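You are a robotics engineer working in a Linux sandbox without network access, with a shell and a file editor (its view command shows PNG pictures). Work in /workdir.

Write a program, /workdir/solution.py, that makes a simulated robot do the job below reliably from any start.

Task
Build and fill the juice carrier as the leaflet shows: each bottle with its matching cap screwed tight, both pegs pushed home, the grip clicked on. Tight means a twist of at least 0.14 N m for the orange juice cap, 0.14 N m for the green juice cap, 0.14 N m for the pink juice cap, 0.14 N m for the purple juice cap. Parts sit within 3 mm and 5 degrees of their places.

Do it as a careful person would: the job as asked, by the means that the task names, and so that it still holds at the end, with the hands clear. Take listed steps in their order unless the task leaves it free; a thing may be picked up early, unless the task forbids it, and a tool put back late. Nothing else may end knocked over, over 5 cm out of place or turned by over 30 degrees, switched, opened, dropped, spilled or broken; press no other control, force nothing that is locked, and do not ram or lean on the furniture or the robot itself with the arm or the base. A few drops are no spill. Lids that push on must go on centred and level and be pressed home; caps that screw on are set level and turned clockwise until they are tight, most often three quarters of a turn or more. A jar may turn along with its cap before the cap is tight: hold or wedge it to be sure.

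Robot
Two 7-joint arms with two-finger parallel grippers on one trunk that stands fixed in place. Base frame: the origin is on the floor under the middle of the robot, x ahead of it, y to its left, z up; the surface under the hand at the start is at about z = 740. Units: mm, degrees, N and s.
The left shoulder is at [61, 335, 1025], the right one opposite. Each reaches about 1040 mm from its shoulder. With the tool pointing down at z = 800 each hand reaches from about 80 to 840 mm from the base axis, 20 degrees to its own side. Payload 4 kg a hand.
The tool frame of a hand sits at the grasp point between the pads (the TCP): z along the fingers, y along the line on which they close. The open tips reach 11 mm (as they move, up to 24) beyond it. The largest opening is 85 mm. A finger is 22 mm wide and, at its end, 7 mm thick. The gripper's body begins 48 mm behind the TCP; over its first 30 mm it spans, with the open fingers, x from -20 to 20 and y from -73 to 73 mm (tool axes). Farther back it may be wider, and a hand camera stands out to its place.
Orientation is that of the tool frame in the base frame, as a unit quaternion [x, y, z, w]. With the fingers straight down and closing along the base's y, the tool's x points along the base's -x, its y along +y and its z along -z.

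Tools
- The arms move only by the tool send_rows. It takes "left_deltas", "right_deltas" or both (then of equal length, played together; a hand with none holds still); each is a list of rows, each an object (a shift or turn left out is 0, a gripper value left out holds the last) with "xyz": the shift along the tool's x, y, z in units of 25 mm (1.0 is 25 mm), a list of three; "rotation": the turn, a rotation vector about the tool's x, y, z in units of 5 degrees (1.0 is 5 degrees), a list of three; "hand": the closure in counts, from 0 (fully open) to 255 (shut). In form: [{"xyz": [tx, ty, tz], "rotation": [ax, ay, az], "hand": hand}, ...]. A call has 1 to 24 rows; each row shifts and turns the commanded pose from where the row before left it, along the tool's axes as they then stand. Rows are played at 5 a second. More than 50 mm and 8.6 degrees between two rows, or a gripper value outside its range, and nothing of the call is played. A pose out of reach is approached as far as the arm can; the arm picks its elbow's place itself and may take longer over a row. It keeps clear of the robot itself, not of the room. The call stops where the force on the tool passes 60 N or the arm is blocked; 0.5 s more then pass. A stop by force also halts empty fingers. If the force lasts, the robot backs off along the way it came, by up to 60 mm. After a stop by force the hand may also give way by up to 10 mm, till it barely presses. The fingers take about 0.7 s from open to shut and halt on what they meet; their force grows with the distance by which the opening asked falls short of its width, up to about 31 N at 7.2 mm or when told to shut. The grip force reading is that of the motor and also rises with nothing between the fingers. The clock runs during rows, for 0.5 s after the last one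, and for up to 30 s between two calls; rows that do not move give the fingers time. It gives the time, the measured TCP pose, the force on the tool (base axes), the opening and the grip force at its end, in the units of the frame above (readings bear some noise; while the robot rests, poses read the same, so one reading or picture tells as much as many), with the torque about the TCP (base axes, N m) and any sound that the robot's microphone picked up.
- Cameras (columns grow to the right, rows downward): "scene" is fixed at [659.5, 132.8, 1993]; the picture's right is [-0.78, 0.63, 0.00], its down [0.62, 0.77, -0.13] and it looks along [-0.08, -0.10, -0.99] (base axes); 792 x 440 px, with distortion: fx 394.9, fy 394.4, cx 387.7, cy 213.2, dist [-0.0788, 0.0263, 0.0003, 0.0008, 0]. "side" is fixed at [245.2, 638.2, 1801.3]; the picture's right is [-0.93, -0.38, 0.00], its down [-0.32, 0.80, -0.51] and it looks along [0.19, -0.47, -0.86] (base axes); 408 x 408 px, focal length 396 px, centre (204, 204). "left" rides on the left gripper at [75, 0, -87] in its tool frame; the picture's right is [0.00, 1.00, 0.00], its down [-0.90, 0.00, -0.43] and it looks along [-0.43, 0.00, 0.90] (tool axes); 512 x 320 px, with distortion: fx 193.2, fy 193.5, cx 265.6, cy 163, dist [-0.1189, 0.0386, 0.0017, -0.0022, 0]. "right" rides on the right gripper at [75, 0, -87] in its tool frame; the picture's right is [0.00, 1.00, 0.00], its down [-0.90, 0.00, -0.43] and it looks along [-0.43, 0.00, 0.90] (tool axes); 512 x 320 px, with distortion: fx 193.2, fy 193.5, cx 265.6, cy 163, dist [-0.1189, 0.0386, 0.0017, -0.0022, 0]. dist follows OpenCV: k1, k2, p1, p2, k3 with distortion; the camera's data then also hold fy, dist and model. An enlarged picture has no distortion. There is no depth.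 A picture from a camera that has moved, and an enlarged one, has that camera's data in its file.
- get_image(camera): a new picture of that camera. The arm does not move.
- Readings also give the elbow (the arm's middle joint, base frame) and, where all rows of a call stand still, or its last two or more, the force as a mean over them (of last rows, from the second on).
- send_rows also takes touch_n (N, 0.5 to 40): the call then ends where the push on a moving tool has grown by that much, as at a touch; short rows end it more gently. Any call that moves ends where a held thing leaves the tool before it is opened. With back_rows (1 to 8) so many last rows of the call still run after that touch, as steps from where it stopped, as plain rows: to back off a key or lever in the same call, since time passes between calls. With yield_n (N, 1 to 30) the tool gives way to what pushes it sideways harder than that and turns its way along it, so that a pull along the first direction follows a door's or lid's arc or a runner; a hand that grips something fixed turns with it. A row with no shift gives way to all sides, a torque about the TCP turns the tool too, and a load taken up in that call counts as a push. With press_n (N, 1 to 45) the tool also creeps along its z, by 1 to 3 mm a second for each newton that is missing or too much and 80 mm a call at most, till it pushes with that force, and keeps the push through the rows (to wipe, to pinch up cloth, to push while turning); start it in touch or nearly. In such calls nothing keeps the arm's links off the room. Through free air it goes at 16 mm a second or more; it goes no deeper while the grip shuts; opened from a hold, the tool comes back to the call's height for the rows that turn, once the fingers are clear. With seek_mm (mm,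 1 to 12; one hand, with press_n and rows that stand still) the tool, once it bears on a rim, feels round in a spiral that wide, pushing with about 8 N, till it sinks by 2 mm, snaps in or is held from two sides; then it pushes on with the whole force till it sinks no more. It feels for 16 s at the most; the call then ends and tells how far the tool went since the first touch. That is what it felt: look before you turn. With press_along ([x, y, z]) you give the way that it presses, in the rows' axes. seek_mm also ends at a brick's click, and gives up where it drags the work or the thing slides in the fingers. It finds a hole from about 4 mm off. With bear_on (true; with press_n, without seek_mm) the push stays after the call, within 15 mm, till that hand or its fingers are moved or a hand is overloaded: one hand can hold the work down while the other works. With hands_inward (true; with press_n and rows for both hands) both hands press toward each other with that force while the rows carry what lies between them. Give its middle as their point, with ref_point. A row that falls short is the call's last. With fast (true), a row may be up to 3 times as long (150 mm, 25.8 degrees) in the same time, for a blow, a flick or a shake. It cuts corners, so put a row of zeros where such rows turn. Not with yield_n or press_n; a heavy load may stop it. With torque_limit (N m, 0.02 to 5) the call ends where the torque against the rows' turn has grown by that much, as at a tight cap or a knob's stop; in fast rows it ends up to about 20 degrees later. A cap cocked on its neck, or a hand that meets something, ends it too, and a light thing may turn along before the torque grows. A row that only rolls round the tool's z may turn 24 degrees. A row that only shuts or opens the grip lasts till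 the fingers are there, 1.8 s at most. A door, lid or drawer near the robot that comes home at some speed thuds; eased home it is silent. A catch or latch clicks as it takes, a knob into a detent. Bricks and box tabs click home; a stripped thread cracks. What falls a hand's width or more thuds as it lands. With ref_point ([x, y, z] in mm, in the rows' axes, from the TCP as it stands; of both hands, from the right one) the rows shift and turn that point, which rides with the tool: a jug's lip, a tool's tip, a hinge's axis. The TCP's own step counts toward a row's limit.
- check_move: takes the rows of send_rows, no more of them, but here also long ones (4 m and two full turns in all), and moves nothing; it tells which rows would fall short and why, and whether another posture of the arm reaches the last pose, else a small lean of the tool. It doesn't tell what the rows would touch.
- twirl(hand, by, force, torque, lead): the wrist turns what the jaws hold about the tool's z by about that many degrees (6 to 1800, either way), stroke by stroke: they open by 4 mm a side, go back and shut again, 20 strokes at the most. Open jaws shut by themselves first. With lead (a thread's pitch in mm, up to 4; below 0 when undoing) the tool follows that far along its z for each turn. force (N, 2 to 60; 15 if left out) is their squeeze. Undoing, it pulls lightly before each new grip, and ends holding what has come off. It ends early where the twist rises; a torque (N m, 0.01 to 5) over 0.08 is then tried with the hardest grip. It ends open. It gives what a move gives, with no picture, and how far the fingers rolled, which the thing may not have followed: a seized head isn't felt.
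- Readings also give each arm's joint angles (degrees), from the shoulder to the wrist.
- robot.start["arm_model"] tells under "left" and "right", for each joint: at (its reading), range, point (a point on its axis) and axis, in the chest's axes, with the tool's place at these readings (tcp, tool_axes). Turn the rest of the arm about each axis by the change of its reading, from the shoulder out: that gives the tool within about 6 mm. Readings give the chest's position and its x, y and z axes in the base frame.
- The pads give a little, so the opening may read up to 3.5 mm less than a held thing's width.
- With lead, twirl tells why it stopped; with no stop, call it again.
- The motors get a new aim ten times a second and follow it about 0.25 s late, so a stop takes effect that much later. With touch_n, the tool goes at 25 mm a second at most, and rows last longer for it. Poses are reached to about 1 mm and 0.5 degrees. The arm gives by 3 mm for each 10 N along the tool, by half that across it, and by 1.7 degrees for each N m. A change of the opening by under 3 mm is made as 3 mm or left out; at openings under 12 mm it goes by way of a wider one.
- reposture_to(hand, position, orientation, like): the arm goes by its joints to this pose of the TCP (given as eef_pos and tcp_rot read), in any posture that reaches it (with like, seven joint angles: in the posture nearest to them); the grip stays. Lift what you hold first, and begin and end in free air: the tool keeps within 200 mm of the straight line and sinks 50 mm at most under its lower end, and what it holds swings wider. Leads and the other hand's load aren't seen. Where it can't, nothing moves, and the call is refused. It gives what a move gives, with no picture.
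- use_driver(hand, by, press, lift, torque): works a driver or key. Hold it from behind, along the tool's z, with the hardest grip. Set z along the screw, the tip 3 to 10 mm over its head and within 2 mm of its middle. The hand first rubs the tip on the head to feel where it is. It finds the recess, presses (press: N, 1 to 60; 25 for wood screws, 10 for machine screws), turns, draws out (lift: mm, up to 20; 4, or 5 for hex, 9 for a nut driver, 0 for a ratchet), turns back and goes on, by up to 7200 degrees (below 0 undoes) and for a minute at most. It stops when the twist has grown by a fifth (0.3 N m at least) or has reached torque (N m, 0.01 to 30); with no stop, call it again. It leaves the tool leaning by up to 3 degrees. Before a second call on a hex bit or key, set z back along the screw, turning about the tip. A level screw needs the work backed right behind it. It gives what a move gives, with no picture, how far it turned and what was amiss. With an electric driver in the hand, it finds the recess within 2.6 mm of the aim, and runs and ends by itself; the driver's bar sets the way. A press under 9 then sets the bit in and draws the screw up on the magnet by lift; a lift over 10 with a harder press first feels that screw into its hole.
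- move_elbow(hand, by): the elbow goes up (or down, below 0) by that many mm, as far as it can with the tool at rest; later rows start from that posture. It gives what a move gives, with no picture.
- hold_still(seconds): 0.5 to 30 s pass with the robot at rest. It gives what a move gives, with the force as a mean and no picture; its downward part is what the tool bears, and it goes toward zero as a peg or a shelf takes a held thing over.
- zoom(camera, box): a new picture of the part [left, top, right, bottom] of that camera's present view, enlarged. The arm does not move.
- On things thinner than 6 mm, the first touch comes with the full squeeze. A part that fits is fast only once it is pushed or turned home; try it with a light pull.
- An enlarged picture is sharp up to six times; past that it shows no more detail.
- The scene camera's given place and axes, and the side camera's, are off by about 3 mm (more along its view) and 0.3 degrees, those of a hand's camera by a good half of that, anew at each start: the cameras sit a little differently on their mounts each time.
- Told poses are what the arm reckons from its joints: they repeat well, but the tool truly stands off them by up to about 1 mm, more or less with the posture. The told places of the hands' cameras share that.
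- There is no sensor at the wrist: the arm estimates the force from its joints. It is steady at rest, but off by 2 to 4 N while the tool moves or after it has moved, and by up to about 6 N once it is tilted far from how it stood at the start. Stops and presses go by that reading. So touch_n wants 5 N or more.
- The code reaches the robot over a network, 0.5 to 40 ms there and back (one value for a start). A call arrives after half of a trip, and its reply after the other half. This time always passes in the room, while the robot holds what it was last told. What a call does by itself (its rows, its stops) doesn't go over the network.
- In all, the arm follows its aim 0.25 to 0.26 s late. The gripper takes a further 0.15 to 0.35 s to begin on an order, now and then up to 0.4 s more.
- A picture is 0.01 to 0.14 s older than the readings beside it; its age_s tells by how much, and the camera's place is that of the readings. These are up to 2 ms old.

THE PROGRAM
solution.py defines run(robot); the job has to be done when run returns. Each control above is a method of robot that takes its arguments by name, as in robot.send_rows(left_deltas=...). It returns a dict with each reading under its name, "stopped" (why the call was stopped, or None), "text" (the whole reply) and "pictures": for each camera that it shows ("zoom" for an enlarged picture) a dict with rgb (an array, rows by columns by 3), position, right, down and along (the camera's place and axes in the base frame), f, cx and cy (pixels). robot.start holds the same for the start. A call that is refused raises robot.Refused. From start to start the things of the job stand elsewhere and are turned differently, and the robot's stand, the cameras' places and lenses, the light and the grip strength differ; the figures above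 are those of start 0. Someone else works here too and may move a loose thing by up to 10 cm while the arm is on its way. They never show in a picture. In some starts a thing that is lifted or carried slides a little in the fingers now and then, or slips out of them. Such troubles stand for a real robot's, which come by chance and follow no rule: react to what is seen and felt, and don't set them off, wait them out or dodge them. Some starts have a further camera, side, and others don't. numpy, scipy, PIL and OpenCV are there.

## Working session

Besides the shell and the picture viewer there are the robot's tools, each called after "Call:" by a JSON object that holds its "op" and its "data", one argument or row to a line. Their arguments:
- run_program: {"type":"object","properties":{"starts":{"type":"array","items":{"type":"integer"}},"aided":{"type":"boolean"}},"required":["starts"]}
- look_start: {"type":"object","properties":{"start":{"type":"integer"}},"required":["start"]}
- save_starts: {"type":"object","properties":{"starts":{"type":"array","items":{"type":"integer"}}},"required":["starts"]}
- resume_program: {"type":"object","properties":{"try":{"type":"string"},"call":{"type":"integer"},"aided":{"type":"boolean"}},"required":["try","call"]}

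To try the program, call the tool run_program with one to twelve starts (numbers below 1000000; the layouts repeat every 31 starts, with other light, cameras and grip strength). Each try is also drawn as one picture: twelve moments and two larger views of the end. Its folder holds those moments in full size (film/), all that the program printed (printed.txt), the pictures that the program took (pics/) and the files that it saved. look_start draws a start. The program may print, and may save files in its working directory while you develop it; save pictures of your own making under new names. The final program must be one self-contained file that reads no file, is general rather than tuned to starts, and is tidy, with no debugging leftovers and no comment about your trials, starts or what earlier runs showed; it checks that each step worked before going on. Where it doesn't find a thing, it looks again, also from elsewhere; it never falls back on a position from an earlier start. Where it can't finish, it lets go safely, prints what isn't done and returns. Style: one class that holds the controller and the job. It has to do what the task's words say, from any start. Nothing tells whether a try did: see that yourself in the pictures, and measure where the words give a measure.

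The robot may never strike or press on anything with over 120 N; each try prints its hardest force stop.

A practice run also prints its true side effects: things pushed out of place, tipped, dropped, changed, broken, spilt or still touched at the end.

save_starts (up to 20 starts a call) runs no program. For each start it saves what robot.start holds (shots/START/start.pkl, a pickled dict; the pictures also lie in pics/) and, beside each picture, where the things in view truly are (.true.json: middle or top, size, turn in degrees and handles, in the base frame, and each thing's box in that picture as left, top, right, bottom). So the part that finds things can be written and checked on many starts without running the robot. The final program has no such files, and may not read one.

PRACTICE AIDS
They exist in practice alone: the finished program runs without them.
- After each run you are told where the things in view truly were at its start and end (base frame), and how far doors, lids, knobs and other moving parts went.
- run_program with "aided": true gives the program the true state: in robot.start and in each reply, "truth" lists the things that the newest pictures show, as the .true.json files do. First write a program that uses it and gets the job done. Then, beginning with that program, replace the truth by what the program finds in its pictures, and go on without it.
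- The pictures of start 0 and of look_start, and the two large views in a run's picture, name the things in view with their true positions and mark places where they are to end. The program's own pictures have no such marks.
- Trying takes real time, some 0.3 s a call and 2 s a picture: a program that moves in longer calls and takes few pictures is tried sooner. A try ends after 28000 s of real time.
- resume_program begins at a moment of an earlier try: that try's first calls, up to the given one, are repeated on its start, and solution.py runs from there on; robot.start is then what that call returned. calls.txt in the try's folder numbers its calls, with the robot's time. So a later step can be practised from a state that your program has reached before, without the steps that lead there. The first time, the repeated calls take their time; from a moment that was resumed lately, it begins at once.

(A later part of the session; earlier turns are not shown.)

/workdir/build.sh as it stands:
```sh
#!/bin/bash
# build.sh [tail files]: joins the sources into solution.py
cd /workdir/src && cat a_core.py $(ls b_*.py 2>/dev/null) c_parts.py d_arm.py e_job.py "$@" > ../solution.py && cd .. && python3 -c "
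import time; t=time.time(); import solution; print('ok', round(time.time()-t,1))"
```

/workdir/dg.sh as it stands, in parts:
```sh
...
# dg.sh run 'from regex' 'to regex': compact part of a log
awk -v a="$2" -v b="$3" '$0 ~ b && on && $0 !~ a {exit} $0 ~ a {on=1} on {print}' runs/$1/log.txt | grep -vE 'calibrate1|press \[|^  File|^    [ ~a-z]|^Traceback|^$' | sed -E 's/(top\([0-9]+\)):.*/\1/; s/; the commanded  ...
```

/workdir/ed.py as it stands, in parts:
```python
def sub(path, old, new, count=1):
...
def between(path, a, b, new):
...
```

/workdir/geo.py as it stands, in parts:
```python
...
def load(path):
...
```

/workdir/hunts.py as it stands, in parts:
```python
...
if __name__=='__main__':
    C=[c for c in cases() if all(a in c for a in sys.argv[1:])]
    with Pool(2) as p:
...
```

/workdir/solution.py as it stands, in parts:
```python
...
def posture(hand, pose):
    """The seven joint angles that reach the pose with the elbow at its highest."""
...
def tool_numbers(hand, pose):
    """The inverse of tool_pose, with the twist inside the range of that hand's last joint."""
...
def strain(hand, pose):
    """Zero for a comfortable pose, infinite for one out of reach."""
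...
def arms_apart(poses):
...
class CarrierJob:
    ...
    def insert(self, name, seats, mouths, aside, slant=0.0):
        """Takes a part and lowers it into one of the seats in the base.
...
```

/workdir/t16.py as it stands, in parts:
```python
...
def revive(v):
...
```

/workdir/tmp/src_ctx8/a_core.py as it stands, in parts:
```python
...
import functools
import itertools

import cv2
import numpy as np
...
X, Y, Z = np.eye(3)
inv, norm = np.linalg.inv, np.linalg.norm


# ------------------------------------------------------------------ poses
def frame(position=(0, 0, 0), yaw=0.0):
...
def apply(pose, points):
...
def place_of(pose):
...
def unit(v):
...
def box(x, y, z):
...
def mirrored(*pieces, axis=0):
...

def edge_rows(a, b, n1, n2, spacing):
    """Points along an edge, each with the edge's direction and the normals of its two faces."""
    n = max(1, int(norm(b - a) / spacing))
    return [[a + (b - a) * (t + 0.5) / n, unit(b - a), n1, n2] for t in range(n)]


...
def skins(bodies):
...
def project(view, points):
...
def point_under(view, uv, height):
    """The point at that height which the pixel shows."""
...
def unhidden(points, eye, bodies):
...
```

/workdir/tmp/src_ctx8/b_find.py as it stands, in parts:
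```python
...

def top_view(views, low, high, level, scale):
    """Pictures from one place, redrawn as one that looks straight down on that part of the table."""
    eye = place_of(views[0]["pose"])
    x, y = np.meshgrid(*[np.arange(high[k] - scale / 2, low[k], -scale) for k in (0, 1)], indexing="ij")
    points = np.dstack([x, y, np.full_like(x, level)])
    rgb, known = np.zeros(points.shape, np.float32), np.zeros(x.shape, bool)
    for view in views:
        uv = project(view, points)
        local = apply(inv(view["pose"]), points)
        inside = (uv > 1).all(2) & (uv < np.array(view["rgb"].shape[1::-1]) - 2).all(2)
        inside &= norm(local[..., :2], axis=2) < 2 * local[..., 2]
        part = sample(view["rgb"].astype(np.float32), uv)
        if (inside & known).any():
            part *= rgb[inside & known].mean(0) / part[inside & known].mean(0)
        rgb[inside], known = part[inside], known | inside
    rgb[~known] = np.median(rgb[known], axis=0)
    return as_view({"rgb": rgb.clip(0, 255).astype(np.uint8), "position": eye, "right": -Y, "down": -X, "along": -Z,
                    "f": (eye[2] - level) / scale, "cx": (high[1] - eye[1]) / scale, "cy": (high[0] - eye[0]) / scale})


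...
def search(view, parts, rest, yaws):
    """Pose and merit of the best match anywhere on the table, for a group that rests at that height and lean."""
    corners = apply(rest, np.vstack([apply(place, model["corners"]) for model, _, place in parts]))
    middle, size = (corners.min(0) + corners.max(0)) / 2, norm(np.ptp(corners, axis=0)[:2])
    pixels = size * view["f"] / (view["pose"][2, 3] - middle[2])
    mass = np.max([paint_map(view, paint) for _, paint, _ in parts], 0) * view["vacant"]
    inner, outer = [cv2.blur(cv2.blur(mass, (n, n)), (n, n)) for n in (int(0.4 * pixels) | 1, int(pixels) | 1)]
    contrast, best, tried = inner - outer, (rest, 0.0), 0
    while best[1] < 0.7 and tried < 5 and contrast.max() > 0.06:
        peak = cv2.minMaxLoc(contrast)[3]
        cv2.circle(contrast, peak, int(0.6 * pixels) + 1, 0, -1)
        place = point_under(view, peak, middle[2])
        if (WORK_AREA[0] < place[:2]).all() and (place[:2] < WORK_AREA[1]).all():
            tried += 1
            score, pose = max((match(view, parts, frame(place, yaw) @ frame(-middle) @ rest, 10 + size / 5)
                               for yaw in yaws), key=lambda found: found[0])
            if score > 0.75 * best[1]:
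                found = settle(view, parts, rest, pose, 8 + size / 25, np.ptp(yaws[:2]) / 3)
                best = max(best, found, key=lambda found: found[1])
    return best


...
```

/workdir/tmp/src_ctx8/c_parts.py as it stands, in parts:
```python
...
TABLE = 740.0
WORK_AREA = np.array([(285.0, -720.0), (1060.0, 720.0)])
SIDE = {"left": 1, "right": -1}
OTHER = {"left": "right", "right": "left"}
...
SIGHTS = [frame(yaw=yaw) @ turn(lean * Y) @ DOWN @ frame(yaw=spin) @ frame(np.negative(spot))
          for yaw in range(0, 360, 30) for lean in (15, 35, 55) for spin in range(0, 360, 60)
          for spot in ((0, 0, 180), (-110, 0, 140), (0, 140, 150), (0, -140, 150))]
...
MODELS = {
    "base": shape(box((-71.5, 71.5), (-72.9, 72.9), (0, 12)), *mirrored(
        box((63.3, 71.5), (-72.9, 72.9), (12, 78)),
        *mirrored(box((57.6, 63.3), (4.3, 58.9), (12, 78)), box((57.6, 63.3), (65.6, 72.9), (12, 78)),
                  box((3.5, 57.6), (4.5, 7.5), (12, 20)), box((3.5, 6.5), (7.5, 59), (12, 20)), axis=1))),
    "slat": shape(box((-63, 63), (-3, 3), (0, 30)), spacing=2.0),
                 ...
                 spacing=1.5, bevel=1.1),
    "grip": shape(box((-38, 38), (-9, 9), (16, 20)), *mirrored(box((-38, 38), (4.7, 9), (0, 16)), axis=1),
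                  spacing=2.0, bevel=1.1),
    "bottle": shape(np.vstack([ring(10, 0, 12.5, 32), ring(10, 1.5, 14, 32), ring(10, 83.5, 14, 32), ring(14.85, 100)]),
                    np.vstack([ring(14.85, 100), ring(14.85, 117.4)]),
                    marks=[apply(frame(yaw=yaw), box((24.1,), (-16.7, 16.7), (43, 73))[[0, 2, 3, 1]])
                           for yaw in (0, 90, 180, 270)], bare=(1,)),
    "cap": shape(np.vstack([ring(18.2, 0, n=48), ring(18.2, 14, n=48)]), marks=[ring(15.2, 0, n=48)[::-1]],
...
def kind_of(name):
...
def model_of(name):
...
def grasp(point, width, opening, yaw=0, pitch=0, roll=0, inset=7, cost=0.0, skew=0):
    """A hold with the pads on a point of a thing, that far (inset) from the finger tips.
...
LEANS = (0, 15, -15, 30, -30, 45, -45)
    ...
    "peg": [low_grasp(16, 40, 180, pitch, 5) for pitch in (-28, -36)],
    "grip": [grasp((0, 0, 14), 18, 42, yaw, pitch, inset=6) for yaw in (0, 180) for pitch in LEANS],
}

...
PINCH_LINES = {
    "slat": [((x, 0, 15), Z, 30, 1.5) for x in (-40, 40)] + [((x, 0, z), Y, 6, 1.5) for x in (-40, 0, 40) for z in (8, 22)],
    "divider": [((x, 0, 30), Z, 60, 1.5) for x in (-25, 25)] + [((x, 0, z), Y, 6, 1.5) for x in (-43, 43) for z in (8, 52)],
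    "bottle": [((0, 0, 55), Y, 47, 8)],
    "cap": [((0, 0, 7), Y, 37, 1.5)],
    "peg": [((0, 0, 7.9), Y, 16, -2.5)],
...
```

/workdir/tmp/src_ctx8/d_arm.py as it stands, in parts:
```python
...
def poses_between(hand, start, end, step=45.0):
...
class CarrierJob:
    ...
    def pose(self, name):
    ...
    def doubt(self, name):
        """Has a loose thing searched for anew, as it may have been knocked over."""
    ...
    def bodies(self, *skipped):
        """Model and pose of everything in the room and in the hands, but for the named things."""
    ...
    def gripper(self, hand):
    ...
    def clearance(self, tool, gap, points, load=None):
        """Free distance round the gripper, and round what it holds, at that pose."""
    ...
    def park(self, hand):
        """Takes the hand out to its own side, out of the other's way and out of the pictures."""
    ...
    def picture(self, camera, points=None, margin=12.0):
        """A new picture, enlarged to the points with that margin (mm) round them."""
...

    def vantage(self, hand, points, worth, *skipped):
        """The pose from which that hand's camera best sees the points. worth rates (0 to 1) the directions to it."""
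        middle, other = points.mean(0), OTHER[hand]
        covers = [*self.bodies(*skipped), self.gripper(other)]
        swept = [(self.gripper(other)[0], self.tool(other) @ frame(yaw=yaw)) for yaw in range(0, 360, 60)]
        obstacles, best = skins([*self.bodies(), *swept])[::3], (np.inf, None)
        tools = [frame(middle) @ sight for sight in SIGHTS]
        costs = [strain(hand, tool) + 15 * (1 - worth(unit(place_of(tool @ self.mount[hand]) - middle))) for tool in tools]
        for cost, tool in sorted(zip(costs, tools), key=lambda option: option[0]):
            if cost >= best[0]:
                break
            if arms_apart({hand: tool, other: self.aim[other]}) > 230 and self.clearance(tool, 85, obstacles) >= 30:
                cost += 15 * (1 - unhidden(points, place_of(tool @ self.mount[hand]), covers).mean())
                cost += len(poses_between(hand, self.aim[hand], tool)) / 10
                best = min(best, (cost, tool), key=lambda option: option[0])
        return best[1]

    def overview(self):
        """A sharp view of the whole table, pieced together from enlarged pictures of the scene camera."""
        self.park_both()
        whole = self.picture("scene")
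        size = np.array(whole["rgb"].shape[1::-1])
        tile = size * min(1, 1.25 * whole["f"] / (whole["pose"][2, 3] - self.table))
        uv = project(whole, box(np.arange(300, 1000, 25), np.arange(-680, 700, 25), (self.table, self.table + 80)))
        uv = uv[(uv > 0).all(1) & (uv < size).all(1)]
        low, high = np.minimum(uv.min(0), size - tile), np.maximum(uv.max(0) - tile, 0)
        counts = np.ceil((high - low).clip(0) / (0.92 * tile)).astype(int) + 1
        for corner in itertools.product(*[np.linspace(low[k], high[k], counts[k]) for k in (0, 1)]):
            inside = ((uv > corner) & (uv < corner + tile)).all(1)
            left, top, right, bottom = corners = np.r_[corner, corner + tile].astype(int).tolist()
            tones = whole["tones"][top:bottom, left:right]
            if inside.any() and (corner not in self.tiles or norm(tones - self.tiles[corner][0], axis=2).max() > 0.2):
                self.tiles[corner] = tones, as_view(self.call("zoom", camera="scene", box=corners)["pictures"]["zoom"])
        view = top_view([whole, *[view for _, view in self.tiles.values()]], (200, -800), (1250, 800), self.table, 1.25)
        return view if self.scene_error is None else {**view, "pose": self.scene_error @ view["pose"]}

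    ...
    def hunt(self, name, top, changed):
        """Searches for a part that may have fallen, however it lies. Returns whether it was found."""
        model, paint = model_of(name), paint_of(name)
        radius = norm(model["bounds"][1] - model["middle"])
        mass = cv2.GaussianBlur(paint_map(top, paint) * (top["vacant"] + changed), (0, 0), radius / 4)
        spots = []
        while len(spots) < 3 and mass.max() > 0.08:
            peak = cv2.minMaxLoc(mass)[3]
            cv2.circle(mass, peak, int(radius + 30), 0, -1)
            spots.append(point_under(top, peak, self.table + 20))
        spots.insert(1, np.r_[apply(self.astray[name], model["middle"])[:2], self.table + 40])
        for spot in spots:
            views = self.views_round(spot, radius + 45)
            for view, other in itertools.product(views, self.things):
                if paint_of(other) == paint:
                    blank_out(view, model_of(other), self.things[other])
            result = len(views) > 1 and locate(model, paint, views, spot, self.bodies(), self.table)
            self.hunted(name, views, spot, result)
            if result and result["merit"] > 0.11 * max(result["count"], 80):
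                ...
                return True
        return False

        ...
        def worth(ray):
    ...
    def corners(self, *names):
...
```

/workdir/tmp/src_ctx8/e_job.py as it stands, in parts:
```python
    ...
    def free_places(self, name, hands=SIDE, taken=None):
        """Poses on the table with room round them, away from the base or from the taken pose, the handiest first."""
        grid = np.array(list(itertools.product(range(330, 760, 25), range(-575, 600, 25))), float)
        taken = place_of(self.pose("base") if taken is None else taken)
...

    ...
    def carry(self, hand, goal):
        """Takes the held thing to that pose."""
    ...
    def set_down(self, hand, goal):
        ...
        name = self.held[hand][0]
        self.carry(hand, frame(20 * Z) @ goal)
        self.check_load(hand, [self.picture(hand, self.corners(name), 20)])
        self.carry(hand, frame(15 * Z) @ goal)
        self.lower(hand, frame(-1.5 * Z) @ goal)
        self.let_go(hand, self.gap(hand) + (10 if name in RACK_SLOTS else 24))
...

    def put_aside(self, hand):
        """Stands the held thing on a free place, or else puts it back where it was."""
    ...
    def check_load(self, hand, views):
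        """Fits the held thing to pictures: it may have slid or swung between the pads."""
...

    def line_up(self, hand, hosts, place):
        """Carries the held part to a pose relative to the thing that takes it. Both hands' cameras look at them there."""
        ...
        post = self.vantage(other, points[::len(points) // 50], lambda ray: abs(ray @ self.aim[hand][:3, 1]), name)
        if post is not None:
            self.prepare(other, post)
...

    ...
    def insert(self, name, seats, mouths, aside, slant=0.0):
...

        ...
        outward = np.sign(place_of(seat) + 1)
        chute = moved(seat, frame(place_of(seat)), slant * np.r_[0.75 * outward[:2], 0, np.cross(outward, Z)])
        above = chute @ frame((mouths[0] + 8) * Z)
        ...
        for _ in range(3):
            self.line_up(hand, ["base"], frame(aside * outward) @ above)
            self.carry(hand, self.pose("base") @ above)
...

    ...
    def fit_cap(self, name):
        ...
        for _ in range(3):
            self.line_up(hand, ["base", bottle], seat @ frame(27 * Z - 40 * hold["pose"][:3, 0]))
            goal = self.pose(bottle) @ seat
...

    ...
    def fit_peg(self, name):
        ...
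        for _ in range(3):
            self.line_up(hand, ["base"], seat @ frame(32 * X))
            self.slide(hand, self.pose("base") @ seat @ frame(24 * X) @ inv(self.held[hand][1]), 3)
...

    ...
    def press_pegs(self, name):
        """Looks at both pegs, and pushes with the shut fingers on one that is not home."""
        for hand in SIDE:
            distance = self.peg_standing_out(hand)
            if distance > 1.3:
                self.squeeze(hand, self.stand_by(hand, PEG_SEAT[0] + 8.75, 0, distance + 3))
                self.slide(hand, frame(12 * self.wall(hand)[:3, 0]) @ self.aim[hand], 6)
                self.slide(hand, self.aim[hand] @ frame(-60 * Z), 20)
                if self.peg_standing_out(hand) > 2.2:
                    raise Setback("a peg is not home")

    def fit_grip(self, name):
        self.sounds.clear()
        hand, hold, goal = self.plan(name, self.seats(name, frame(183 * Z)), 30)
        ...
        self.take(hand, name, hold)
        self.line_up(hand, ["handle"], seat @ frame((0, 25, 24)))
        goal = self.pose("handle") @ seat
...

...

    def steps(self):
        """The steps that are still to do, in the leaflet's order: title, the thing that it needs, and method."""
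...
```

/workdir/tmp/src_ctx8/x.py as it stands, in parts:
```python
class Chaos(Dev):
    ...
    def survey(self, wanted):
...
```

```bash
cd /workdir && sed -n 160,210p runs/037_start9/log.txt | cut -c1-190 | sed -E 's/; the commanded pose.*//; s/  +/ /g'; echo; sed -n 155,190p runs/037_start10/log.txt | cut -c1-260 | sed -E 's/; the commanded pose.*//; s/  +/ /g'
```

```text
 take pink bottle right [ 721. -83. 865. 0. -15. -179.] [ 23. 53. 0. 57. 7. 55. -26.]
 f084 inspect1 pink bottle: sup 0.93/80 col 0.57 at [722.5 -80.7 740.1] 0.6 d [-2.6 2.2 0.1] [-0. -0. -0.2]
 [378] shut right 27.9 [-0.1 1.3 0.2]
 [379] stopped in row 4 (right hand): the held thing left the tool
!! pink bottle Setback('the pink bottle slipped out of the fingers')
== drawing back call 379 clock 758.1 real 626 cpu 95
== pink bottle call 380 clock 760.8 real 627 cpu 95
 f086 HUNT pink bottle at [727. -82. 760.] views 3: sup 0.80/632 col 0.67 mid [722.4 -80.3 799.3] up [ 0. -0.01 1. ] cpu 104
 f085 top(3): lel 0.40 bab 0.77 rar 0.70 puc 1.03 pic 1.09 orc 0.80 grc 0.89 orb 0.75 grb 0.78 pe1 0.89 pe2 0.82 grg 0.99 ?lel 0.40
 take pink bottle right [ 718. -80. 865. 0. -15. -180.] [ 24. 53. 0. 58. 7. 55. -27.]
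 f087 inspect1 pink bottle: sup 0.90/80 col 0.57 at [722.9 -80.1 740.1] -0.1 d [0.6 0.3 0.1] [-0. -0. -0.3]
 [397] shut right 27.9 [0.8 2.9 0.6]
 f088 line_up1 base: sup 0.99/169 col 0.96 at [ 4.395e+02 -7.000e-01 7.403e+02] 108.0 d [-0.1 0.6 -0.4] [ 0. -0. 0.]
 f089 side_view1 base: sup 0.77/415 col -1.00 at [437.8 -1.3 739.3] 108.0 d [-0. 1.8 -1. ] [ 0. -0. 0.]
 f090 check_load2 pink bottle: sup 0.82/239 col -1.00 at [403. 17.6 827.4] 107.7 d [ 0.1 -0.3 -1.6] [-0. 0. -0.1]
 [408] lower short -0.8 [ 0.5 -0.6 -1. ]
 [411] stopped in row 2 (right hand): TOUCH
 [411] lower short 4.4 [ 0.3 -0.6 -2.5]
 [414] lower short 4.2 [-0.3 -2.5 3.9]
 [417] lower short 4.3 [-1. -1.1 2.5]
 f091 line_up1 base: sup 0.92/185 col 0.95 at [4.387e+02 3.000e-01 7.400e+02] 108.0 d [ 1.2 0.5 -0.3] [-0. -0. 0.]
 f092 side_view1 base: sup 0.83/405 col -1.00 at [ 4.371e+02 -6.000e-01 7.395e+02] 108.0 d [-0.4 1.8 -0.5] [ 0. -0. 0.]
 f093 check_load2 pink bottle: sup 0.80/230 col -1.00 at [400.6 18.1 822.9] 108.4 d [0.6 0.2 0.3] [-0.1 -0.6 -0.1]
 [427] lower short -3.4 [ 0. -2.4 -1.1]
 [430] stopped in row 2 (right hand): TOUCH
 [430] lower short 4.1 [ 0.2 -1.9 -3. ]
 [433] lower short 4.1 [-1. 0.2 7.9]
 [436] lower short 4.1 [-0.8 -0.2 6.1]
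 f094 line_up1 base: sup 0.91/174 col 0.95 at [4.387e+02 1.000e-01 7.399e+02] 108.2 d [-0.2 0.1 -0.1] [-0. -0. 0.2]
 f095 side_view1 base: sup 0.79/405 col -1.00 at [ 4.369e+02 -6.000e-01 7.395e+02] 108.2 d [-0.1 1.9 -0.4] [ 0. -0. 0.]
 f096 check_load2 pink bottle: sup 0.82/211 col -1.00 at [400.3 16.6 822.5] 107.9 d [-0.4 0.1 0.2] [-0.2 -1.1 -0.1]
 [446] lower short -3.0 [-1.2 -0.7 -1. ]
 [449] stopped in row 2 (right hand): TOUCH
 [449] lower short 4.1 [ 0.4 -0.4 -2.5]
 [452] lower short 4.2 [-2.1 -0.6 4.9]
 [455] lower short 4.1 [-2.7 -2.1 6.1]
!! pink bottle Setback('the pink bottle does not go in')
== drawing back call 456 clock 908.4 real 776 cpu 107
 f097 top(9): lel 0.40 bab 0.77 rar 0.71 puc 1.03 pic 1.09 orc 0.80 grc 0.89 orb 0.74 grb 0.78 pe1 0.89 pe2 0.82 grg 0.99 ?lel 0.40
 truth: plain slat+ (497, 20, 767, -72, 0); green slat+ (497, 20, 797, -71, 0); cross divider (439, 0, 782, 18, 0); guava juice bottle (250, -717, 938, 42, 17)
 f098 check_load1 pink bottle: sup 0.68/41 col -1.00 at [ 500.6 -575. 758.7] 0.2 d [-2. -0. 2.5] [-0. -2.4 0. ]
 [473] lower short 1.2 [ 2.6 0.4 -0.6]
== pink bottle call 475 clock 940.8 real 811 cpu 109
 f099 top(4): lel 0.40 bab 0.77 rar 0.71 puc 1.03 pic 1.10 orc 0.80 grc 0.89 pib 0.89 AT [513, -580, 740] -1 d10 orb 0.74 grb 0.78 pe1 0.89 pe2 0.83 grg 0.99 ?lel 0.40
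 truth: guava juice bottle (511, -574, 799, 90, 0)
 take pink bottle right [ 513. -580. 866. 0. 0. -271.] [-28. 38. 0. 88. 0. 55. -62.]
 f100 inspect1 pink bottle: sup 0.85/182 col 0.60 at [ 511. -574.5 740.3] -0.0 d [-2.4 5. 0.3] [-0. -0. 0.7]
 [484] shut right 27.9 [-1. -0.2 0.2]
 f101 line_up1 base: sup 0.86/489 col 0.82 at [4.382e+02 3.000e-01 7.400e+02] 108.3 d [0.3 0.4 0.1] [-0. 0. 0.1]
 f102 side_view1 base: sup 0.78/300 col -1.00 at [437.6 -1.1 738.9] 108.3 d [-1.1 1. -1.1] [ 0. -0. -0.]
 f103 check_load2 pink bottle: sup 0.80/337 col -1.00 at [397.8 17.9 826.3] 108.1 d [-0.4 -0.1 -0.9] [-0.2 0.1 0.1]

 truth: mango juice bottle (484, -17, 811, -162, 0)
 take green bottle right [ 591. -316. 866. -0. 0. -237.] [ 2. 40. 0. 84. 0. 56. -59.]
 f089 inspect1 green bottle: sup 0.72/175 col 0.54 at [ 591.1 -311.7 739.8] 5.5 d [ 0.4 3.9 -0.2] [0. 0. 2.]
 [364] shut right 28.7 [ 0. 1.1 -0.6]
 DROP green bottle [ 668. -138. 764.] base [442. 3. 740.]
 [368] shut right 0.0 [-0.2 -0.1 0.1]
!! green bottle Setback('the green bottle slipped out of the fingers')
== drawing back call 368 clock 700.5 real 587 cpu 62
== green bottle call 369 clock 703.2 real 589 cpu 62
 f091 HUNT green bottle at [ 687. -188. 760.] views 3: sup 0.67/617 col 0.68 mid [ 723.1 -164. 763.5] up [-1. -0.01 -0. ] cpu 71
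 f090 top(7): lel 0.36 bab 0.68 rar 0.83 puc 1.09 pic 1.08 orc 0.90 grc 1.04 pe1 1.00 pe2 0.94 grg 0.73 ?lel 0.49
 truth: lime juice bottle (723, -164, 764, -63, 90)
 take green bottle right [ 717. -167. 777. 7. -13. -154.] [13. 55. 0. 71. -6. 39. 18.]
 f092 inspect1 green bottle: sup 0.63/155 col 0.80 at [ 671.1 -191.6 763.7] 27.4 d [ 0.3 -0.7 -0.1] [-1. 0. -0.]
 [387] shut right 46.9 [-1.5 1.2 -1.4]
 [392] reposture right [ 16. 40. 0. 31. 0. 109. 15.] [14.9, 40.2, -0.9, 30.7, 0.9, 109.0, 15.6] None []
!! green bottle Setback('the right hand did not get to its goal')
== drawing back call 394 clock 759.6 real 641 cpu 72
 f093 top(7): lel 0.36 bab 0.69 rar 0.81 puc 1.09 pic 1.08 orc 0.90 grc 1.06 pe1 1.00 pe2 0.94 grg 0.74 ?lel 0.49
 truth: lime juice bottle (260, -730, 962, -139, 105)
 [407] reposture right [ 14. 45. 0. 21. 0. 114. 15.] [13.3, 44.9, -1.2, 21.3, 0.9, 113.5, 15.3] None []
!! drawing back Setback('the right hand did not get to its goal')
== drawing back call 409 clock 793.1 real 679 cpu 75
 f094 top(3): lel 0.37 bab 0.69 rar 0.81 puc 1.09 pic 1.08 orc 0.90 grc 1.06 pe1 1.00 pe2 0.94 grg 0.73 ?lel 0.54
 truth: lime juice bottle (257, -728, 961, -139, 105)
!! drawing back Setback('the green bottle slipped out of the fingers')
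== drawing back call 414 clock 812.9 real 700 cpu 77
== green bottle call 415 clock 815.6 real 702 cpu 77
 [416] None ['heard: thud'] [[-45.5, 22.2, 26.0, 89.0, -10.1, 71.0, 25.0]]
 f096 HUNT green bottle at [ 529. -334. 760.] views 3: sup 0.70/622 col 0.69 mid [ 570.5 -318.7 763.5] up [-1. 0. 0.] cpu 85
 f095 top(6): lel 0.36 bab 0.68 rar 0.80 puc 1.09 pic 1.07 orc 0.90 grc 1.06 pe1 1.00 pe2 0.94 grg 0.73 ?lel 0.53
 truth: lime juice bottle (570, -319, 764, -78, 90)
 take green bottle right [ 570. -319. 770. -6. 29. -168.] [ 4. 67. 0. 52. 4. 91. 7.]
 f097 inspect1 green bottle: sup 0.80/181 col 0.73 at [ 512. -331.3 763.3] 12.1 d [ 0.7 -0. -1.1] [-0.5 -0. 0. ]
 [435] shut right 46.9 [2.1 1. 0.3]
 f098 check_load1 green bottle: sup 0.60/165 col -1.00 at [ 580.8 -249.5 759.8] 120.0 d [ 0. 0.5 -0.1] [ 0.1 -0. 0.1]
```

```bash
cd /workdir && ./build.sh dev.py x.py && cat > tmp/q1.py <<'E'
import pickle,glob,sys
sys.path.insert(0,'/workdir')
from solution import *
np.set_printoptions(suppress=True,precision=1,linewidth=160)
for c in (394,409,414):
    s=pickle.load(open(glob.glob(f'runs/037_start10/state_*_{c}.pkl')[0],'rb'))
    r=s['reading']; print(c, r['right_eef_pos'], r['right_joint angles'], tool_numbers('right',s['aim']['right']), posture('right',s['aim']['right']), strain('right',s['aim']['right']))
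    print([l for l in r['text'].split('\n') if not l.startswith(('left_','right_','chest','clock'))])
for f in ('f069','f072','f082'):
    d=pickle.load(open(f'runs/037_start7/{f}.pkl','rb'))
    print(f,{h:(tool_numbers(h,t),posture(h,t)) for h,t in d['tools'].items()}, arms_apart(d['tools']))
s=pickle.load(open(glob.glob(f'runs/037_start7/state_*_364.pkl')[0],'rb'))
r=s['reading']; print({k:v for k,v in r.items() if 'joint' in k or 'elbow' in k or 'eef' in k}, arms_apart(s['aim']))
E
python3 tmp/q1.py; sed -n 388,396p runs/037_start10/calls.txt; grep -h "lower short" runs/037_start7/log.txt | wc -l; grep -h -A4 "check_load2 .*bottle" runs/037_*/log.txt | grep "lower short" | awk '{printf "%s ", $4}'
```

```text
ok 0.7
394 [606.8, -178.7, 802.5] [-2.5, 46.1, -18.7, 91.3, 2.7, 34.1, 48.1] [ 606.8 -178.7  802.5   13.4   -7.8 -120.2] [  9.6  44.1   0.   92.  -20.6  35.6  66.2] 0.0
["right joints allow a turn about the tool's z of: [270.0, -170.0]"]
409 [718.6, -167.6, 802.2] [9.6, 53.7, -4.5, 70.2, -0.7, 41.5, 15.9] [ 718.6 -167.6  802.2    7.1  -13.6 -152.8] [12.5 53.4  0.  70.4 -5.9 41.6 18.6] 0.0
["right joints allow a turn about the tool's z of: [230.0, -190.0]"]
414 [593.7, -318.8, 825.7] [-2.4, 38.5, -0.5, 97.1, -8.9, 35.1, 15.6] [ 593.8 -319.3  825.9    5.    -9.8 -173. ] [-1.3 38.3  0.  97.4 -9.2 34.9 15.4] 0.0
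["right joints allow a turn about the tool's z of: [230.0, -220.0]"]
f069 {'left': (array([389.5,  75.1, 887.9,   3. ,  -9.5, 198.2]), array([ 44.9,  23.2,   0. , 111. ,  13.3,  42. , -72.7])), 'right': (array([ 373.1,  -86.8,  937.4,   47.6,   27.7, -240. ]), array([  3.8,  36.3,   0. , 106.2, -49. ,  76.6, -34.2]))} 286.1192427637113
f072 {'left': (array([390.9,  76.1, 889.4,   3.4,  -9.6, 198. ]), array([ 44.9,  23.2,   0. , 110.6,  13.6,  42.5, -72.6])), 'right': (array([ 372. ,  -86. ,  939.5,   47.8,   27.3, -240.4]), array([  3.8,  35.8,   0. , 106.7, -49.3,  76.3, -34.3]))} 284.89235513453934
f082 {'left': (array([390.6,  74.6, 888.1,   0.1,   0.2, 199. ]), array([ 38.2,  25.9,   0. , 105.1,  -0.1,  49.3, -57.2])), 'right': (array([ 519.2,  -58. ,  901.3,   30. ,   17.3, -239.7]), array([ 12.9,  44.5,   0. ,  78.1, -34.8,  72.4, -57.3]))} 279.24556100554713
{'left_eef_pos': [422.4, -14.0, 888.5], 'left_joint angles': [49.3, 31.9, 0.4, 94.9, 11.9, 49.4, -75.2], 'left_elbow': [209.1, 165.1, 1381.9], 'right_eef_pos': [384.9, -102.9, 917.0], 'right_joint angles': [10.9, 37.3, 13.7, 106.8, -51.8, 79.1, -31.3], 'right_elbow': [312.0, -287.0, 1359.1], "left joints allow a turn about the tool's z of": [290.0, -160.0], "right joints allow a turn about the tool's z of": [160.0, -320.0]} 193.0332793755724
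388 743.4 s send_rows
389 746.1 s send_rows
390 747.0 s send_rows
391 750.1 s send_rows
392 753.3 s reposture_to
393 758.7 s send_rows
394 759.6 s send_rows
395 763.5 s send_rows
396 768.9 s send_rows
44
-1.7 3.8 0.4 3.8 0.0 3.4 -0.2 3.9 0.7 4.0 3.7 0.6 4.5 -0.7 3.5 0.2 2.5 -1.0 3.7 0.1 4.0 3.6 0.6 3.9 0.8 3.4 0.9 3.7 -0.8 4.4 4.2 -3.4 4.1 4.1 -3.0 4.1 4.2 -0.4 4.2 3.9 1.1 3.3 0.1 3.5 
```

```bash
cd /workdir && cat > tmp/e1.py <<'E'
import sys; sys.path.insert(0,'/workdir')
from ed import *
D,J,C='src/d_arm.py','src/e_job.py','src/c_parts.py'
between(D,'    def vantage(','    def overview(','''    def vantage(self, hand, points, worth, subject=None, later=()):
        """The pose from which that hand's camera best sees the points. worth rates (0 to 1) the directions to it.

        The pose leaves room for the other hand to turn, where it is and at the later poses.
        """
        middle, other = points.mean(0), OTHER[hand]
        covers, busy = [*self.bodies(subject), self.gripper(other)], [self.aim[other], *later]
        swept = [(self.gripper(other)[0], pose @ frame(yaw=yaw)) for pose in busy for yaw in range(0, 360, 60)]
        obstacles, best = skins([*self.bodies(), *swept])[::3], (np.inf, None)
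        tools = [frame(middle) @ sight for sight in SIGHTS]
        eyes = [place_of(tool @ self.mount[hand]) for tool in tools]
        costs = [strain(hand, tool) + 15 * (1 - worth(unit(eye - middle))) for tool, eye in zip(tools, eyes)]
        for cost, tool, eye in sorted(zip(costs, tools, eyes), key=first):
            if cost >= best[0]:
                break
            apart = min(arms_apart({hand: tool, other: pose}) for pose in busy)
            if apart > 220 and self.clearance(tool, 85, obstacles) >= 25:
                cost += 15 * (1 - unhidden(points, eye, covers).mean())
                cost += len(poses_between(hand, self.aim[hand], tool)) / 10
                best = min(best, (cost, tool), key=first)
        return best[1]

''')
between(J,'    def line_up(','        if post is not None:','''    def line_up(self, hand, hosts, place, seat):
        """Carries the held part to a place before its seat, both relative to the last host. Both hands look at them."""
        (name, held), other = self.held[hand], OTHER[hand]
        self.carry(hand, self.pose(hosts[-1]) @ place)
        points, across = apply(self.pose(name), model_of(name)["edges"][:, 0]), self.aim[hand][:3, 1]
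        later = [self.pose(hosts[-1]) @ seat @ inv(held) @ frame(-back * Z) for back in (0, 70)]
        post = self.vantage(other, points[::len(points) // 50], lambda ray: abs(ray @ across), name, later)
''')
sub(J,'self.line_up(hand, ["base"], frame(aside * outward) @ above)','self.line_up(hand, ["base"], frame(aside * outward) @ above, seat)')
sub(J,'seat @ frame(27 * Z - 40 * hold["pose"][:3, 0]))','seat @ frame(27 * Z - 40 * hold["pose"][:3, 0]), seat)')
sub(J,'self.line_up(hand, ["base"], seat @ frame(32 * X))','self.line_up(hand, ["base"], seat @ frame(32 * X), seat)')
sub(J,'self.line_up(hand, ["handle"], seat @ frame((0, 25, 24)))','self.line_up(hand, ["handle"], seat @ frame((0, 25, 24)), seat)')
sub(J,'slant * np.r_[0.75 * outward[:2], 0, np.cross(outward, Z)])','slant * np.r_[0.75 * outward, np.cross(outward, Z)])')
sub(J,'''        self.carry(hand, frame(20 * Z) @ goal)
        self.check_load(hand, [self.picture(hand, self.corners(name), 20)])
        self.carry(hand, frame(15 * Z) @ goal)
''','''        self.carry(hand, frame(25 * Z) @ goal)
        self.check_load(hand, [self.picture(hand, self.corners(name), 20)])
        self.carry(hand, frame(22 * Z) @ goal)
''')
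sub(J,'range(-575, 600, 25)','range(-450, 451, 25)')
sub('src/a_core.py','inv, norm = np.linalg.inv, np.linalg.norm\n','inv, norm = np.linalg.inv, np.linalg.norm\nfirst = operator.itemgetter(0)\n')
sub('src/a_core.py','import itertools\n','import itertools\nimport operator\n')
E
python3 tmp/e1.py; grep -n "first" src/*.py | grep -v '"""' | cut -c1-150; ls runs/037_start8/*hunt_grip* runs/037_start10/*grip*
```

```text
src/a_core.py:18:first = operator.itemgetter(0)
src/b_find.py:211:    first = max(results, key=lambda result: result["merit"])["pose"]
src/b_find.py:212:    results += [refined(first @ about(model["middle"], turn(rotvec))) for rotvec in (90 * X, 180 * X, 270 * X, 180 * Z)]
src/d_arm.py:167:        for first in range(0, len(poses), 24):
src/d_arm.py:168:            part = poses[first:first + 24]
src/d_arm.py:174:            ended = reply["stopped"] or (first + 24 < len(poses) and "out of reach" in reply["text"])
src/d_arm.py:309:            first, last = [within_reach(hand, frame(max(0, z - pose[2, 3]) * Z) @ pose)
src/d_arm.py:311:            corners = [first, first, *[lifted(pose, z) for pose, z in zip(poses, heights)], last, last, goal, goal]
src/d_arm.py:432:        for cost, tool, eye in sorted(zip(costs, tools, eyes), key=first):
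src/d_arm.py:439:                best = min(best, (cost, tool), key=first)
src/d_arm.py:530:        first = unit(np.r_[self.rng.uniform(-0.7, 0.7, 2), 1])
src/d_arm.py:533:            return np.prod(np.linalg.svd([*rays, ray])[1]) if rays else ray @ first
src/e_job.py:60:            first, *move = self.choose(name, self.pose(name), places, ROUGH_GRASPS[kind])
src/e_job.py:61:            if max(first, least) + 3 < cost:
runs/037_start10/f171_grip.jpg
runs/037_start10/f173_hunt_grip.jpg
runs/037_start10/f174_hunt_grip.jpg
runs/037_start10/f175_grip.jpg
runs/037_start10/f176_grip.jpg
runs/037_start10/f177_grip.jpg
runs/037_start10/f178_grip.jpg
runs/037_start10/f179_grip.jpg
runs/037_start10/f182_grip.jpg
runs/037_start10/f184_grip.jpg
runs/037_start10/f186_grip.jpg
runs/037_start10/f188_hunt_grip.jpg
runs/037_start10/f189_hunt_grip.jpg
runs/037_start10/f190_hunt_grip.jpg
runs/037_start10/f191_hunt_grip.jpg
runs/037_start8/f169_hunt_grip.jpg
runs/037_start8/f170_hunt_grip.jpg
runs/037_start8/f172_hunt_grip.jpg
```

```bash
cd /workdir && cat > tmp/e1.py <<'E'
import sys,re; sys.path.insert(0,'/workdir')
from ed import *
D,J,C,B='src/d_arm.py','src/e_job.py','src/c_parts.py','src/b_find.py'
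sub('src/a_core.py','first = operator.itemgetter(0)\n','rank = operator.itemgetter(0)          # options are tuples that begin with their cost or score\n')
sub(D,'key=first','key=rank',2)
for f in (D,J,B):
    s=open(f).read()
    s=re.sub(r'key=lambda (\w+): \1\[0\]\)',r'key=rank)',s)
    open(f,'w').write(s)
sub(C,'''*mirrored(box((-38, 38), (4.7, 9), (0, 16)), axis=1),
                  spacing=2.0, bevel=1.1),''','''*mirrored(box((-38, 38), (4.7, 9), (0, 16)), axis=1),
                  marks=side_marks(9.05, 37, 15.95, 16.05, (90, 270)), spacing=2.0, bevel=1.1),''')
sub(C,'''                    marks=[apply(frame(yaw=yaw), box((24.1,), (-16.7, 16.7), (43, 73))[[0, 2, 3, 1]])
                           for yaw in (0, 90, 180, 270)], bare=(1,)),''','''                    marks=side_marks(24.1, 16.7, 43, 73, (0, 90, 180, 270)), bare=(1,)),''')
sub('src/a_core.py','def edge_rows(','''def side_marks(distance, half, low, high, yaws):
    """Upright rectangles on the sides that face in those directions."""
    return [apply(frame(yaw=yaw), box((distance,), (-half, half), (low, high))[[0, 2, 3, 1]]) for yaw in yaws]


def edge_rows(''')
E
python3 tmp/e1.py; ./build.sh dev.py x.py; sed -n 375,422p runs/037_start8/log.txt | cut -c1-170 | sed -E 's/; the commanded pose.*//; s/  +/ /g' | grep -v "top(" ; ls runs/037_start8/ | grep grip
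```

```text
ok 1.0
 [819] shut right 18.0 [ 0.1 0.1 -1. ]
 [821] None ['heard: thud'] [[34.4, 43.0, -34.0, 74.9, 23.9, 69.2, 18.2]]
 DROP grip [395. 104. 885.] base [443. -15. 739.]
 [823] shut right 0.0 [ 0.6 0.2 -2.4]
!! grip Setback('the grip slipped out of the fingers')
== drawing back call 823 clock 1681.6 real 1530 cpu 133
== grip call 824 clock 1684.3 real 1532 cpu 133
 f169 HUNT grip at [ 776. -717. 760.] views 3: None cpu 136
 f170 HUNT grip at [395. 104. 780.] views 3: sup 0.57/639 col 0.85 mid [385.6 117.2 750.3] up [-0. 0.99 0.13] cpu 144
 [850] stopped in row 12 (left hand): TOUCH
!! grip Setback('there was no room to grip the grip')
== drawing back call 852 clock 1770.5 real 1610 cpu 156
== grip call 853 clock 1773.2 real 1612 cpu 156
 f172 HUNT grip at [412. 156. 760.] views 3: sup 0.58/707 col 0.93 mid [407.9 156.1 750.4] up [-0. -0.99 -0.13] cpu 166
 take grip right [400. 156. 763. 1. -30. 3.] [69. 52. 0. 92. 52. 35. 70.]
 f173 inspect1 grip: sup 0.50/152 col 1.00 at [421.1 156.8 749.6] 92.8 d [ 0. -0.6 -3.2] [ 0. -0.3 -0. ]
 [877] shut right 76.2 [0.5 1.3 0.4]
 f174 check_load1 grip: sup 0.83/126 col -1.00 at [572.9 423.1 771.9] -59.7 d [ 7.8 -0.1 -11.4] [ 0. 4.7 -0. ]
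 [883] stopped in row 4 (right hand): TOUCH
 [883] lower short 11.8 [ 1.2 1.8 -1.2]
 take grip left [580. 425. 772. 0. -0. 120.] [-10. 47. 0. 89. 0. 44. 70.]
 f175 inspect1 grip: sup 0.84/106 col 1.00 at [581.8 425.3 740. ] -60.0 d [ 0.6 1.8 -0. ] [0. 0. 0.]
 [892] shut left 20.7 [-0.5 0.3 0.6]
 f176 line_up1 handle: sup 0.84/152 col 0.81 at [442.2 -15.8 751.6] -84.1 d [ 0.9 -0.6 0.2] [ 0. 0. -0.]
 f177 side_view1 handle: sup 0.76/219 col -1.00 at [442.9 -15.1 751.3] -84.1 d [-0.6 0.7 -0.4] [ 0. -0. 0.]
 f178 check_load2 grip: sup 0.61/270 col -1.00 at [470.5 -10.5 945.9] -83.9 d [-1.1 -0.9 1.8] [ 0. -0.1 -0.1]
 [903] stopped in row 4 (left hand): TOUCH
 [903] lower short 14.5 [ 0.7 -0.8 0. ]
!! grip Setback('the grip does not go over the handle')
== drawing back call 903 clock 1885.9 real 1711 cpu 170
 f180 check_load1 grip: sup 0.63/127 col -1.00 at [507.3 574. 761. ] 0.1 d [ 2.1 0.5 -1.8] [ 0. 0.2 -0.2]
 [916] lower short 1.4 [-1.8 -1. 4.3]
== grip call 918 clock 1917.0 real 1743 cpu 172
 take grip left [505. 575. 772. 0. -0. 180.] [-28. 45. 0. 94. 0. 41. 28.]
 f182 inspect1 grip: sup 0.68/114 col 0.60 at [505.3 574.9 740.2] 0.2 d [ 0.3 -0.1 0.2] [0. 0. 0.2]
 [927] shut left 20.7 [ 0. -1.6 0.1]
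 f183 line_up1 handle: sup 0.94/127 col 0.87 at [442. -16.1 751.8] -84.1 d [ 0.3 -0.2 0.2] [0. 0. 0.]
 f184 side_view1 handle: sup 0.75/241 col -1.00 at [442.7 -15.5 751.6] -84.1 d [-0.5 0.7 -0.2] [0. 0. 0.]
 f185 check_load2 grip: sup 0.58/277 col -1.00 at [467.8 -10.3 945.7] -84.1 d [-1.5 -0.7 2.3] [ 0. -0.1 0.1]
 [939] stopped in row 4 (left hand): TOUCH
 [939] lower short 14.3 [0.8 0.2 0.4]
!! grip Setback('the grip does not go over the handle')
!! GIVEN UP grip
== drawing back call 939 clock 1957.0 real 1783 cpu 175
f167_grip.jpg
f169_hunt_grip.jpg
f170_hunt_grip.jpg
f172_hunt_grip.jpg
f173_grip.jpg
f174_grip.jpg
f175_grip.jpg
f178_grip.jpg
f180_grip.jpg
f182_grip.jpg
f185_grip.jpg
f187_grip.jpg
```

```bash
cd /workdir && cat > tmp/e1.py <<'E'
import sys,re; sys.path.insert(0,'/workdir')
from ed import *
D,J,C,B='src/d_arm.py','src/e_job.py','src/c_parts.py','src/b_find.py'
sub(C,'''    "grip": [grasp((0, 0, 14), 18, 42, yaw, pitch, inset=6) for yaw in (0, 180) for pitch in LEANS],
''','''    "grip": [{**grasp((0, 0, 14), 18, 42, yaw, pitch, inset=6), "slack": 1.5}      # on its side it is 2 mm wider
             for yaw in (0, 180) for pitch in LEANS],
''')
sub(D,'''            spots.append(point_under(top, peak, self.table + 20))
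''','''            spots += filter(in_work_area, [point_under(top, peak, self.table + 20)])
''')
sub(B,'''        if (WORK_AREA[0] < place[:2]).all() and (place[:2] < WORK_AREA[1]).all():''','''        if in_work_area(place):''')
sub(B,'''def top_view(''','''def in_work_area(place):
    return 270 < place[0] < 1060 and abs(place[1]) < 660


def top_view(''')
sub(C,'WORK_AREA = np.array([(285.0, -720.0), (1060.0, 720.0)])\n','')
between(J,'''        for hand in SIDE:
            if self.held[hand]:
                self.park(OTHER[hand])''','    def steps(','''        for hand in SIDE:
            if self.held[hand]:
                name = self.held[hand][0]
                self.park(OTHER[hand])
                if kind_of(name) in PINCH_LINES and not self.astray:
                    self.survey("base")
                self.put_aside(hand)
                if kind_of(name) in PINCH_LINES:
                    self.doubt(name)

''')
E
python3 tmp/e1.py; ./build.sh dev.py x.py; grep -n WORK_AREA src/*.py *.py | grep -v solution | head; python3 - <<'E'
import json,glob,numpy as np
P=[]
for f in glob.glob('/workdir/shots/*/pics/*scene*.true.json'):
    d=json.load(open(f)); d=d if isinstance(d,list) else d.get('things',d)
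    for t in d: P.append((t['name'],*t['centre'][:2]))
for n in sorted({p[0] for p in P}):
    a=np.array([p[1:] for p in P if p[0]==n]); print(n,len(a),a.min(0),a.max(0))
E
sed -i 's|    C=\[c for c in cases() if all(a in c for a in sys.argv\[1:\])\]|    C=[c for c in cases() if all(a in c+pickle.load(open(c,"rb"))["name"] for a in sys.argv[1:])]|; s|col {r\[.share.\]:.2f} err|col {r["share"]:.2f} M {r["merit"]/max(80,r["count"]):.2f} err|' hunts.py; python3 hunts.py grip
```

```text
ok 0.8
carrier base 32 [ 422. -170.] [757. 142.]
cross divider 32 [577. 115.] [776. 357.]
grape juice bottle 32 [ 430. -396.] [762. -14.]
green juice cap 32 [ 418. -491.] [842.  38.]
green slat 64 [440. 119.] [706. 342.]
guava juice bottle 32 [ 427. -594.] [788. 116.]
handle board 32 [616. 113.] [816. 366.]
lime juice bottle 32 [ 387. -401.] [802. 174.]
locking peg 64 [419. 104.] [950. 567.]
mango juice bottle 32 [ 369. -433.] [761. 198.]
orange juice cap 32 [ 414. -480.] [783. -36.]
pink juice cap 32 [ 392. -565.] [762.  10.]
plain slat 64 [474. 117.] [741. 349.]
034_start0/f048.pkl      grip           off   -1 sup 0.91/ 490 col 0.85 M 0.39 err  -1.0 up [-0. -0.  1.] 10s
036_start1/f187.pkl      grip           off   -1 sup 0.72/ 722 col 0.88 M 0.24 err  -1.0 up [-0.   -1.   -0.05] 10s
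036_start1/f191.pkl      grip           off   -1  6s
036_start1/f192.pkl      grip           off   -1 sup 0.73/ 564 col 0.83 M 0.23 err  -1.0 up [-0.    1.    0.02] 9s
037_start10/f173.pkl     grip           off   -1  7s
037_start10/f174.pkl     grip           off   -1 sup 0.70/ 744 col 0.89 M 0.22 err  -1.0 up [-0.    0.99 -0.13] 8s
037_start10/f188.pkl     grip           off   -1  5s
037_start10/f189.pkl     grip           off   -1  2s
037_start10/f190.pkl     grip           off   -1  2s
037_start10/f191.pkl     grip           off   -1  2s
037_start7/f193.pkl      grip           off   -1 sup 0.63/ 875 col 0.97 M 0.17 err  -1.0 up [-0.   -1.   -0.07] 11s
037_start8/f169.pkl      grip           off   -1  1s
037_start8/f170.pkl      grip           off   -1 sup 0.76/ 803 col 0.84 M 0.26 err  -1.0 up [-0.   -0.02  1.  ] 11s
037_start8/f172.pkl      grip           off   -1 sup 0.70/ 802 col 0.95 M 0.23 err  -1.0 up [-0.    0.05  1.  ] 12s
037_start9/f194.pkl      grip           off   -1 sup 0.67/ 777 col 0.95 M 0.21 err  -1.0 up [ 0.   -0.07  1.  ] 11s
```

```bash
cd /workdir && sed -n 394,424p runs/037_start10/log.txt | cut -c1-150 | sed -E 's/; the commanded pose.*//; s/  +/ /g' | grep -v "top(" ; cat > tmp/q2.py <<'E'
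import sys; sys.path.insert(0,'/workdir')
from t16 import *
rows=[]
for f in ['037_start10/f174','037_start7/f193','036_start1/f187']:
    d=pickle.load(open(f'runs/{f}.pkl','rb')); ims=[]
    for v in d['views']:
        v=revive(v); uv=project(v,apply(d['new'],MODELS['grip']['corners'])); c=(uv.min(0)+uv.max(0))/2; h=np.ptp(uv,axis=0).max()/2+15
        s=190/h; M=np.array([[s,0,190-s*c[0]],[0,s,150-s*c[1]]])
        im=cv2.warpAffine(v['rgb'],M,(380,300),flags=cv2.INTER_CUBIC).astype(float)
        ims.append((255*(im/110).clip(0,1)**0.7).astype(np.uint8))
    rows.append(np.hstack(ims))
cv2.imwrite('tmp/g.jpg',np.vstack(rows)[:,:,::-1])
E
python3 tmp/q2.py
```

```text
!! grip Setback('the grip slipped out of the fingers')
== drawing back call 860 clock 1842.6 real 1687 cpu 155
 [861] stopped in row 2 (left hand): the held thing left the tool
== grip call 861 clock 1843.5 real 1688 cpu 155
 f173 HUNT grip at [225. 57. 760.] views 3: sup 0.42/200 col 0.75 mid [180.3 129.3 776.7] up [ 0.98 -0.07 -0.2 ] cpu 163
 f174 HUNT grip at [887. 151. 780.] views 3: sup 0.50/658 col 0.95 mid [887.6 166.3 749.3] up [ 0. -1. -0.03] cpu 168
 take grip left [882. 167. 758. -3. -30. 174.] [ 13. 72. 0. 43. 6. 36. -12.]
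 f175 inspect1 grip: sup 0.72/142 col 0.89 at [878. 167.6 749.2] -95.4 d [-0.4 -0.2 0.4] [-0. -0.1 0. ]
 [888] shut left 75.9 [-0.8 -1. 1.4]
 f176 check_load1 grip: sup 0.76/114 col -1.00 at [655. 300.6 773.2] -149.4 d [-1.6 0. -2. ] [ 0.1 -12.2 -0.2]
 [893] stopped in row 5 (left hand): TOUCH
 [893] lower short 5.0 [ 1.9 -0.1 0.1]
 take grip left [664. 284. 763. 26. 15. 120.] [15. 75. 0. 33. 21. 93. 42.]
 f177 inspect1 grip: sup 0.41/152 col 1.00 at [656.7 299.6 749.2] -149.9 d [-1.3 -0.2 1.2] [ 0. -0.1 0. ]
 [900] shut left 75.9 [-0.2 1.4 2.6]
 f178 check_load1 grip: sup 0.83/126 col -1.00 at [654.6 304.6 769.3] -179.8 d [ 5.8 -0. -9.1] [ 0. 3. -0.]
 [905] stopped in row 4 (left hand): TOUCH
 [905] lower short 9.5 [ 2.7 -1.1 -0.3]
 take grip left [655. 300. 772. 0. -0. 180.] [ 3. 55. 0. 72. 0. 53. -3.]
 f179 inspect1 grip: sup 0.51/105 col 0.62 at [656.7 296.6 740.1] -179.9 d [-1.7 3.4 0.1] [-0. -0. 0.1]
 [912] shut left 20.6 [ 1.4 -0.3 0.8]
 f180 line_up1 handle: sup 0.77/117 col 0.44 at [449.8 11.3 752.2] -92.8 d [-0.5 0.7 0.1] [-0. 0. -0.3]
 f181 side_view1 handle: sup 0.76/262 col -1.00 at [449.8 10.8 751.4] -92.8 d [ 0.6 0. -0.8] [0. 0. 0.]
 f182 check_load2 grip: sup 0.53/282 col -1.00 at [423.1 11.8 947.6] 87.7 d [-0.5 0.7 -0.3] [ 0.1 2.5 -0. ]
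 [922] stopped in row 11 (left hand): TOUCH
 [923] stopped in row 3 (left hand): TOUCH
 [923] lower short 16.6 [ 0.3 1.9 -0.4]
!! grip Setback('the grip does not go over the handle')
== drawing back call 923 clock 1973.5 real 1806 cpu 173
```

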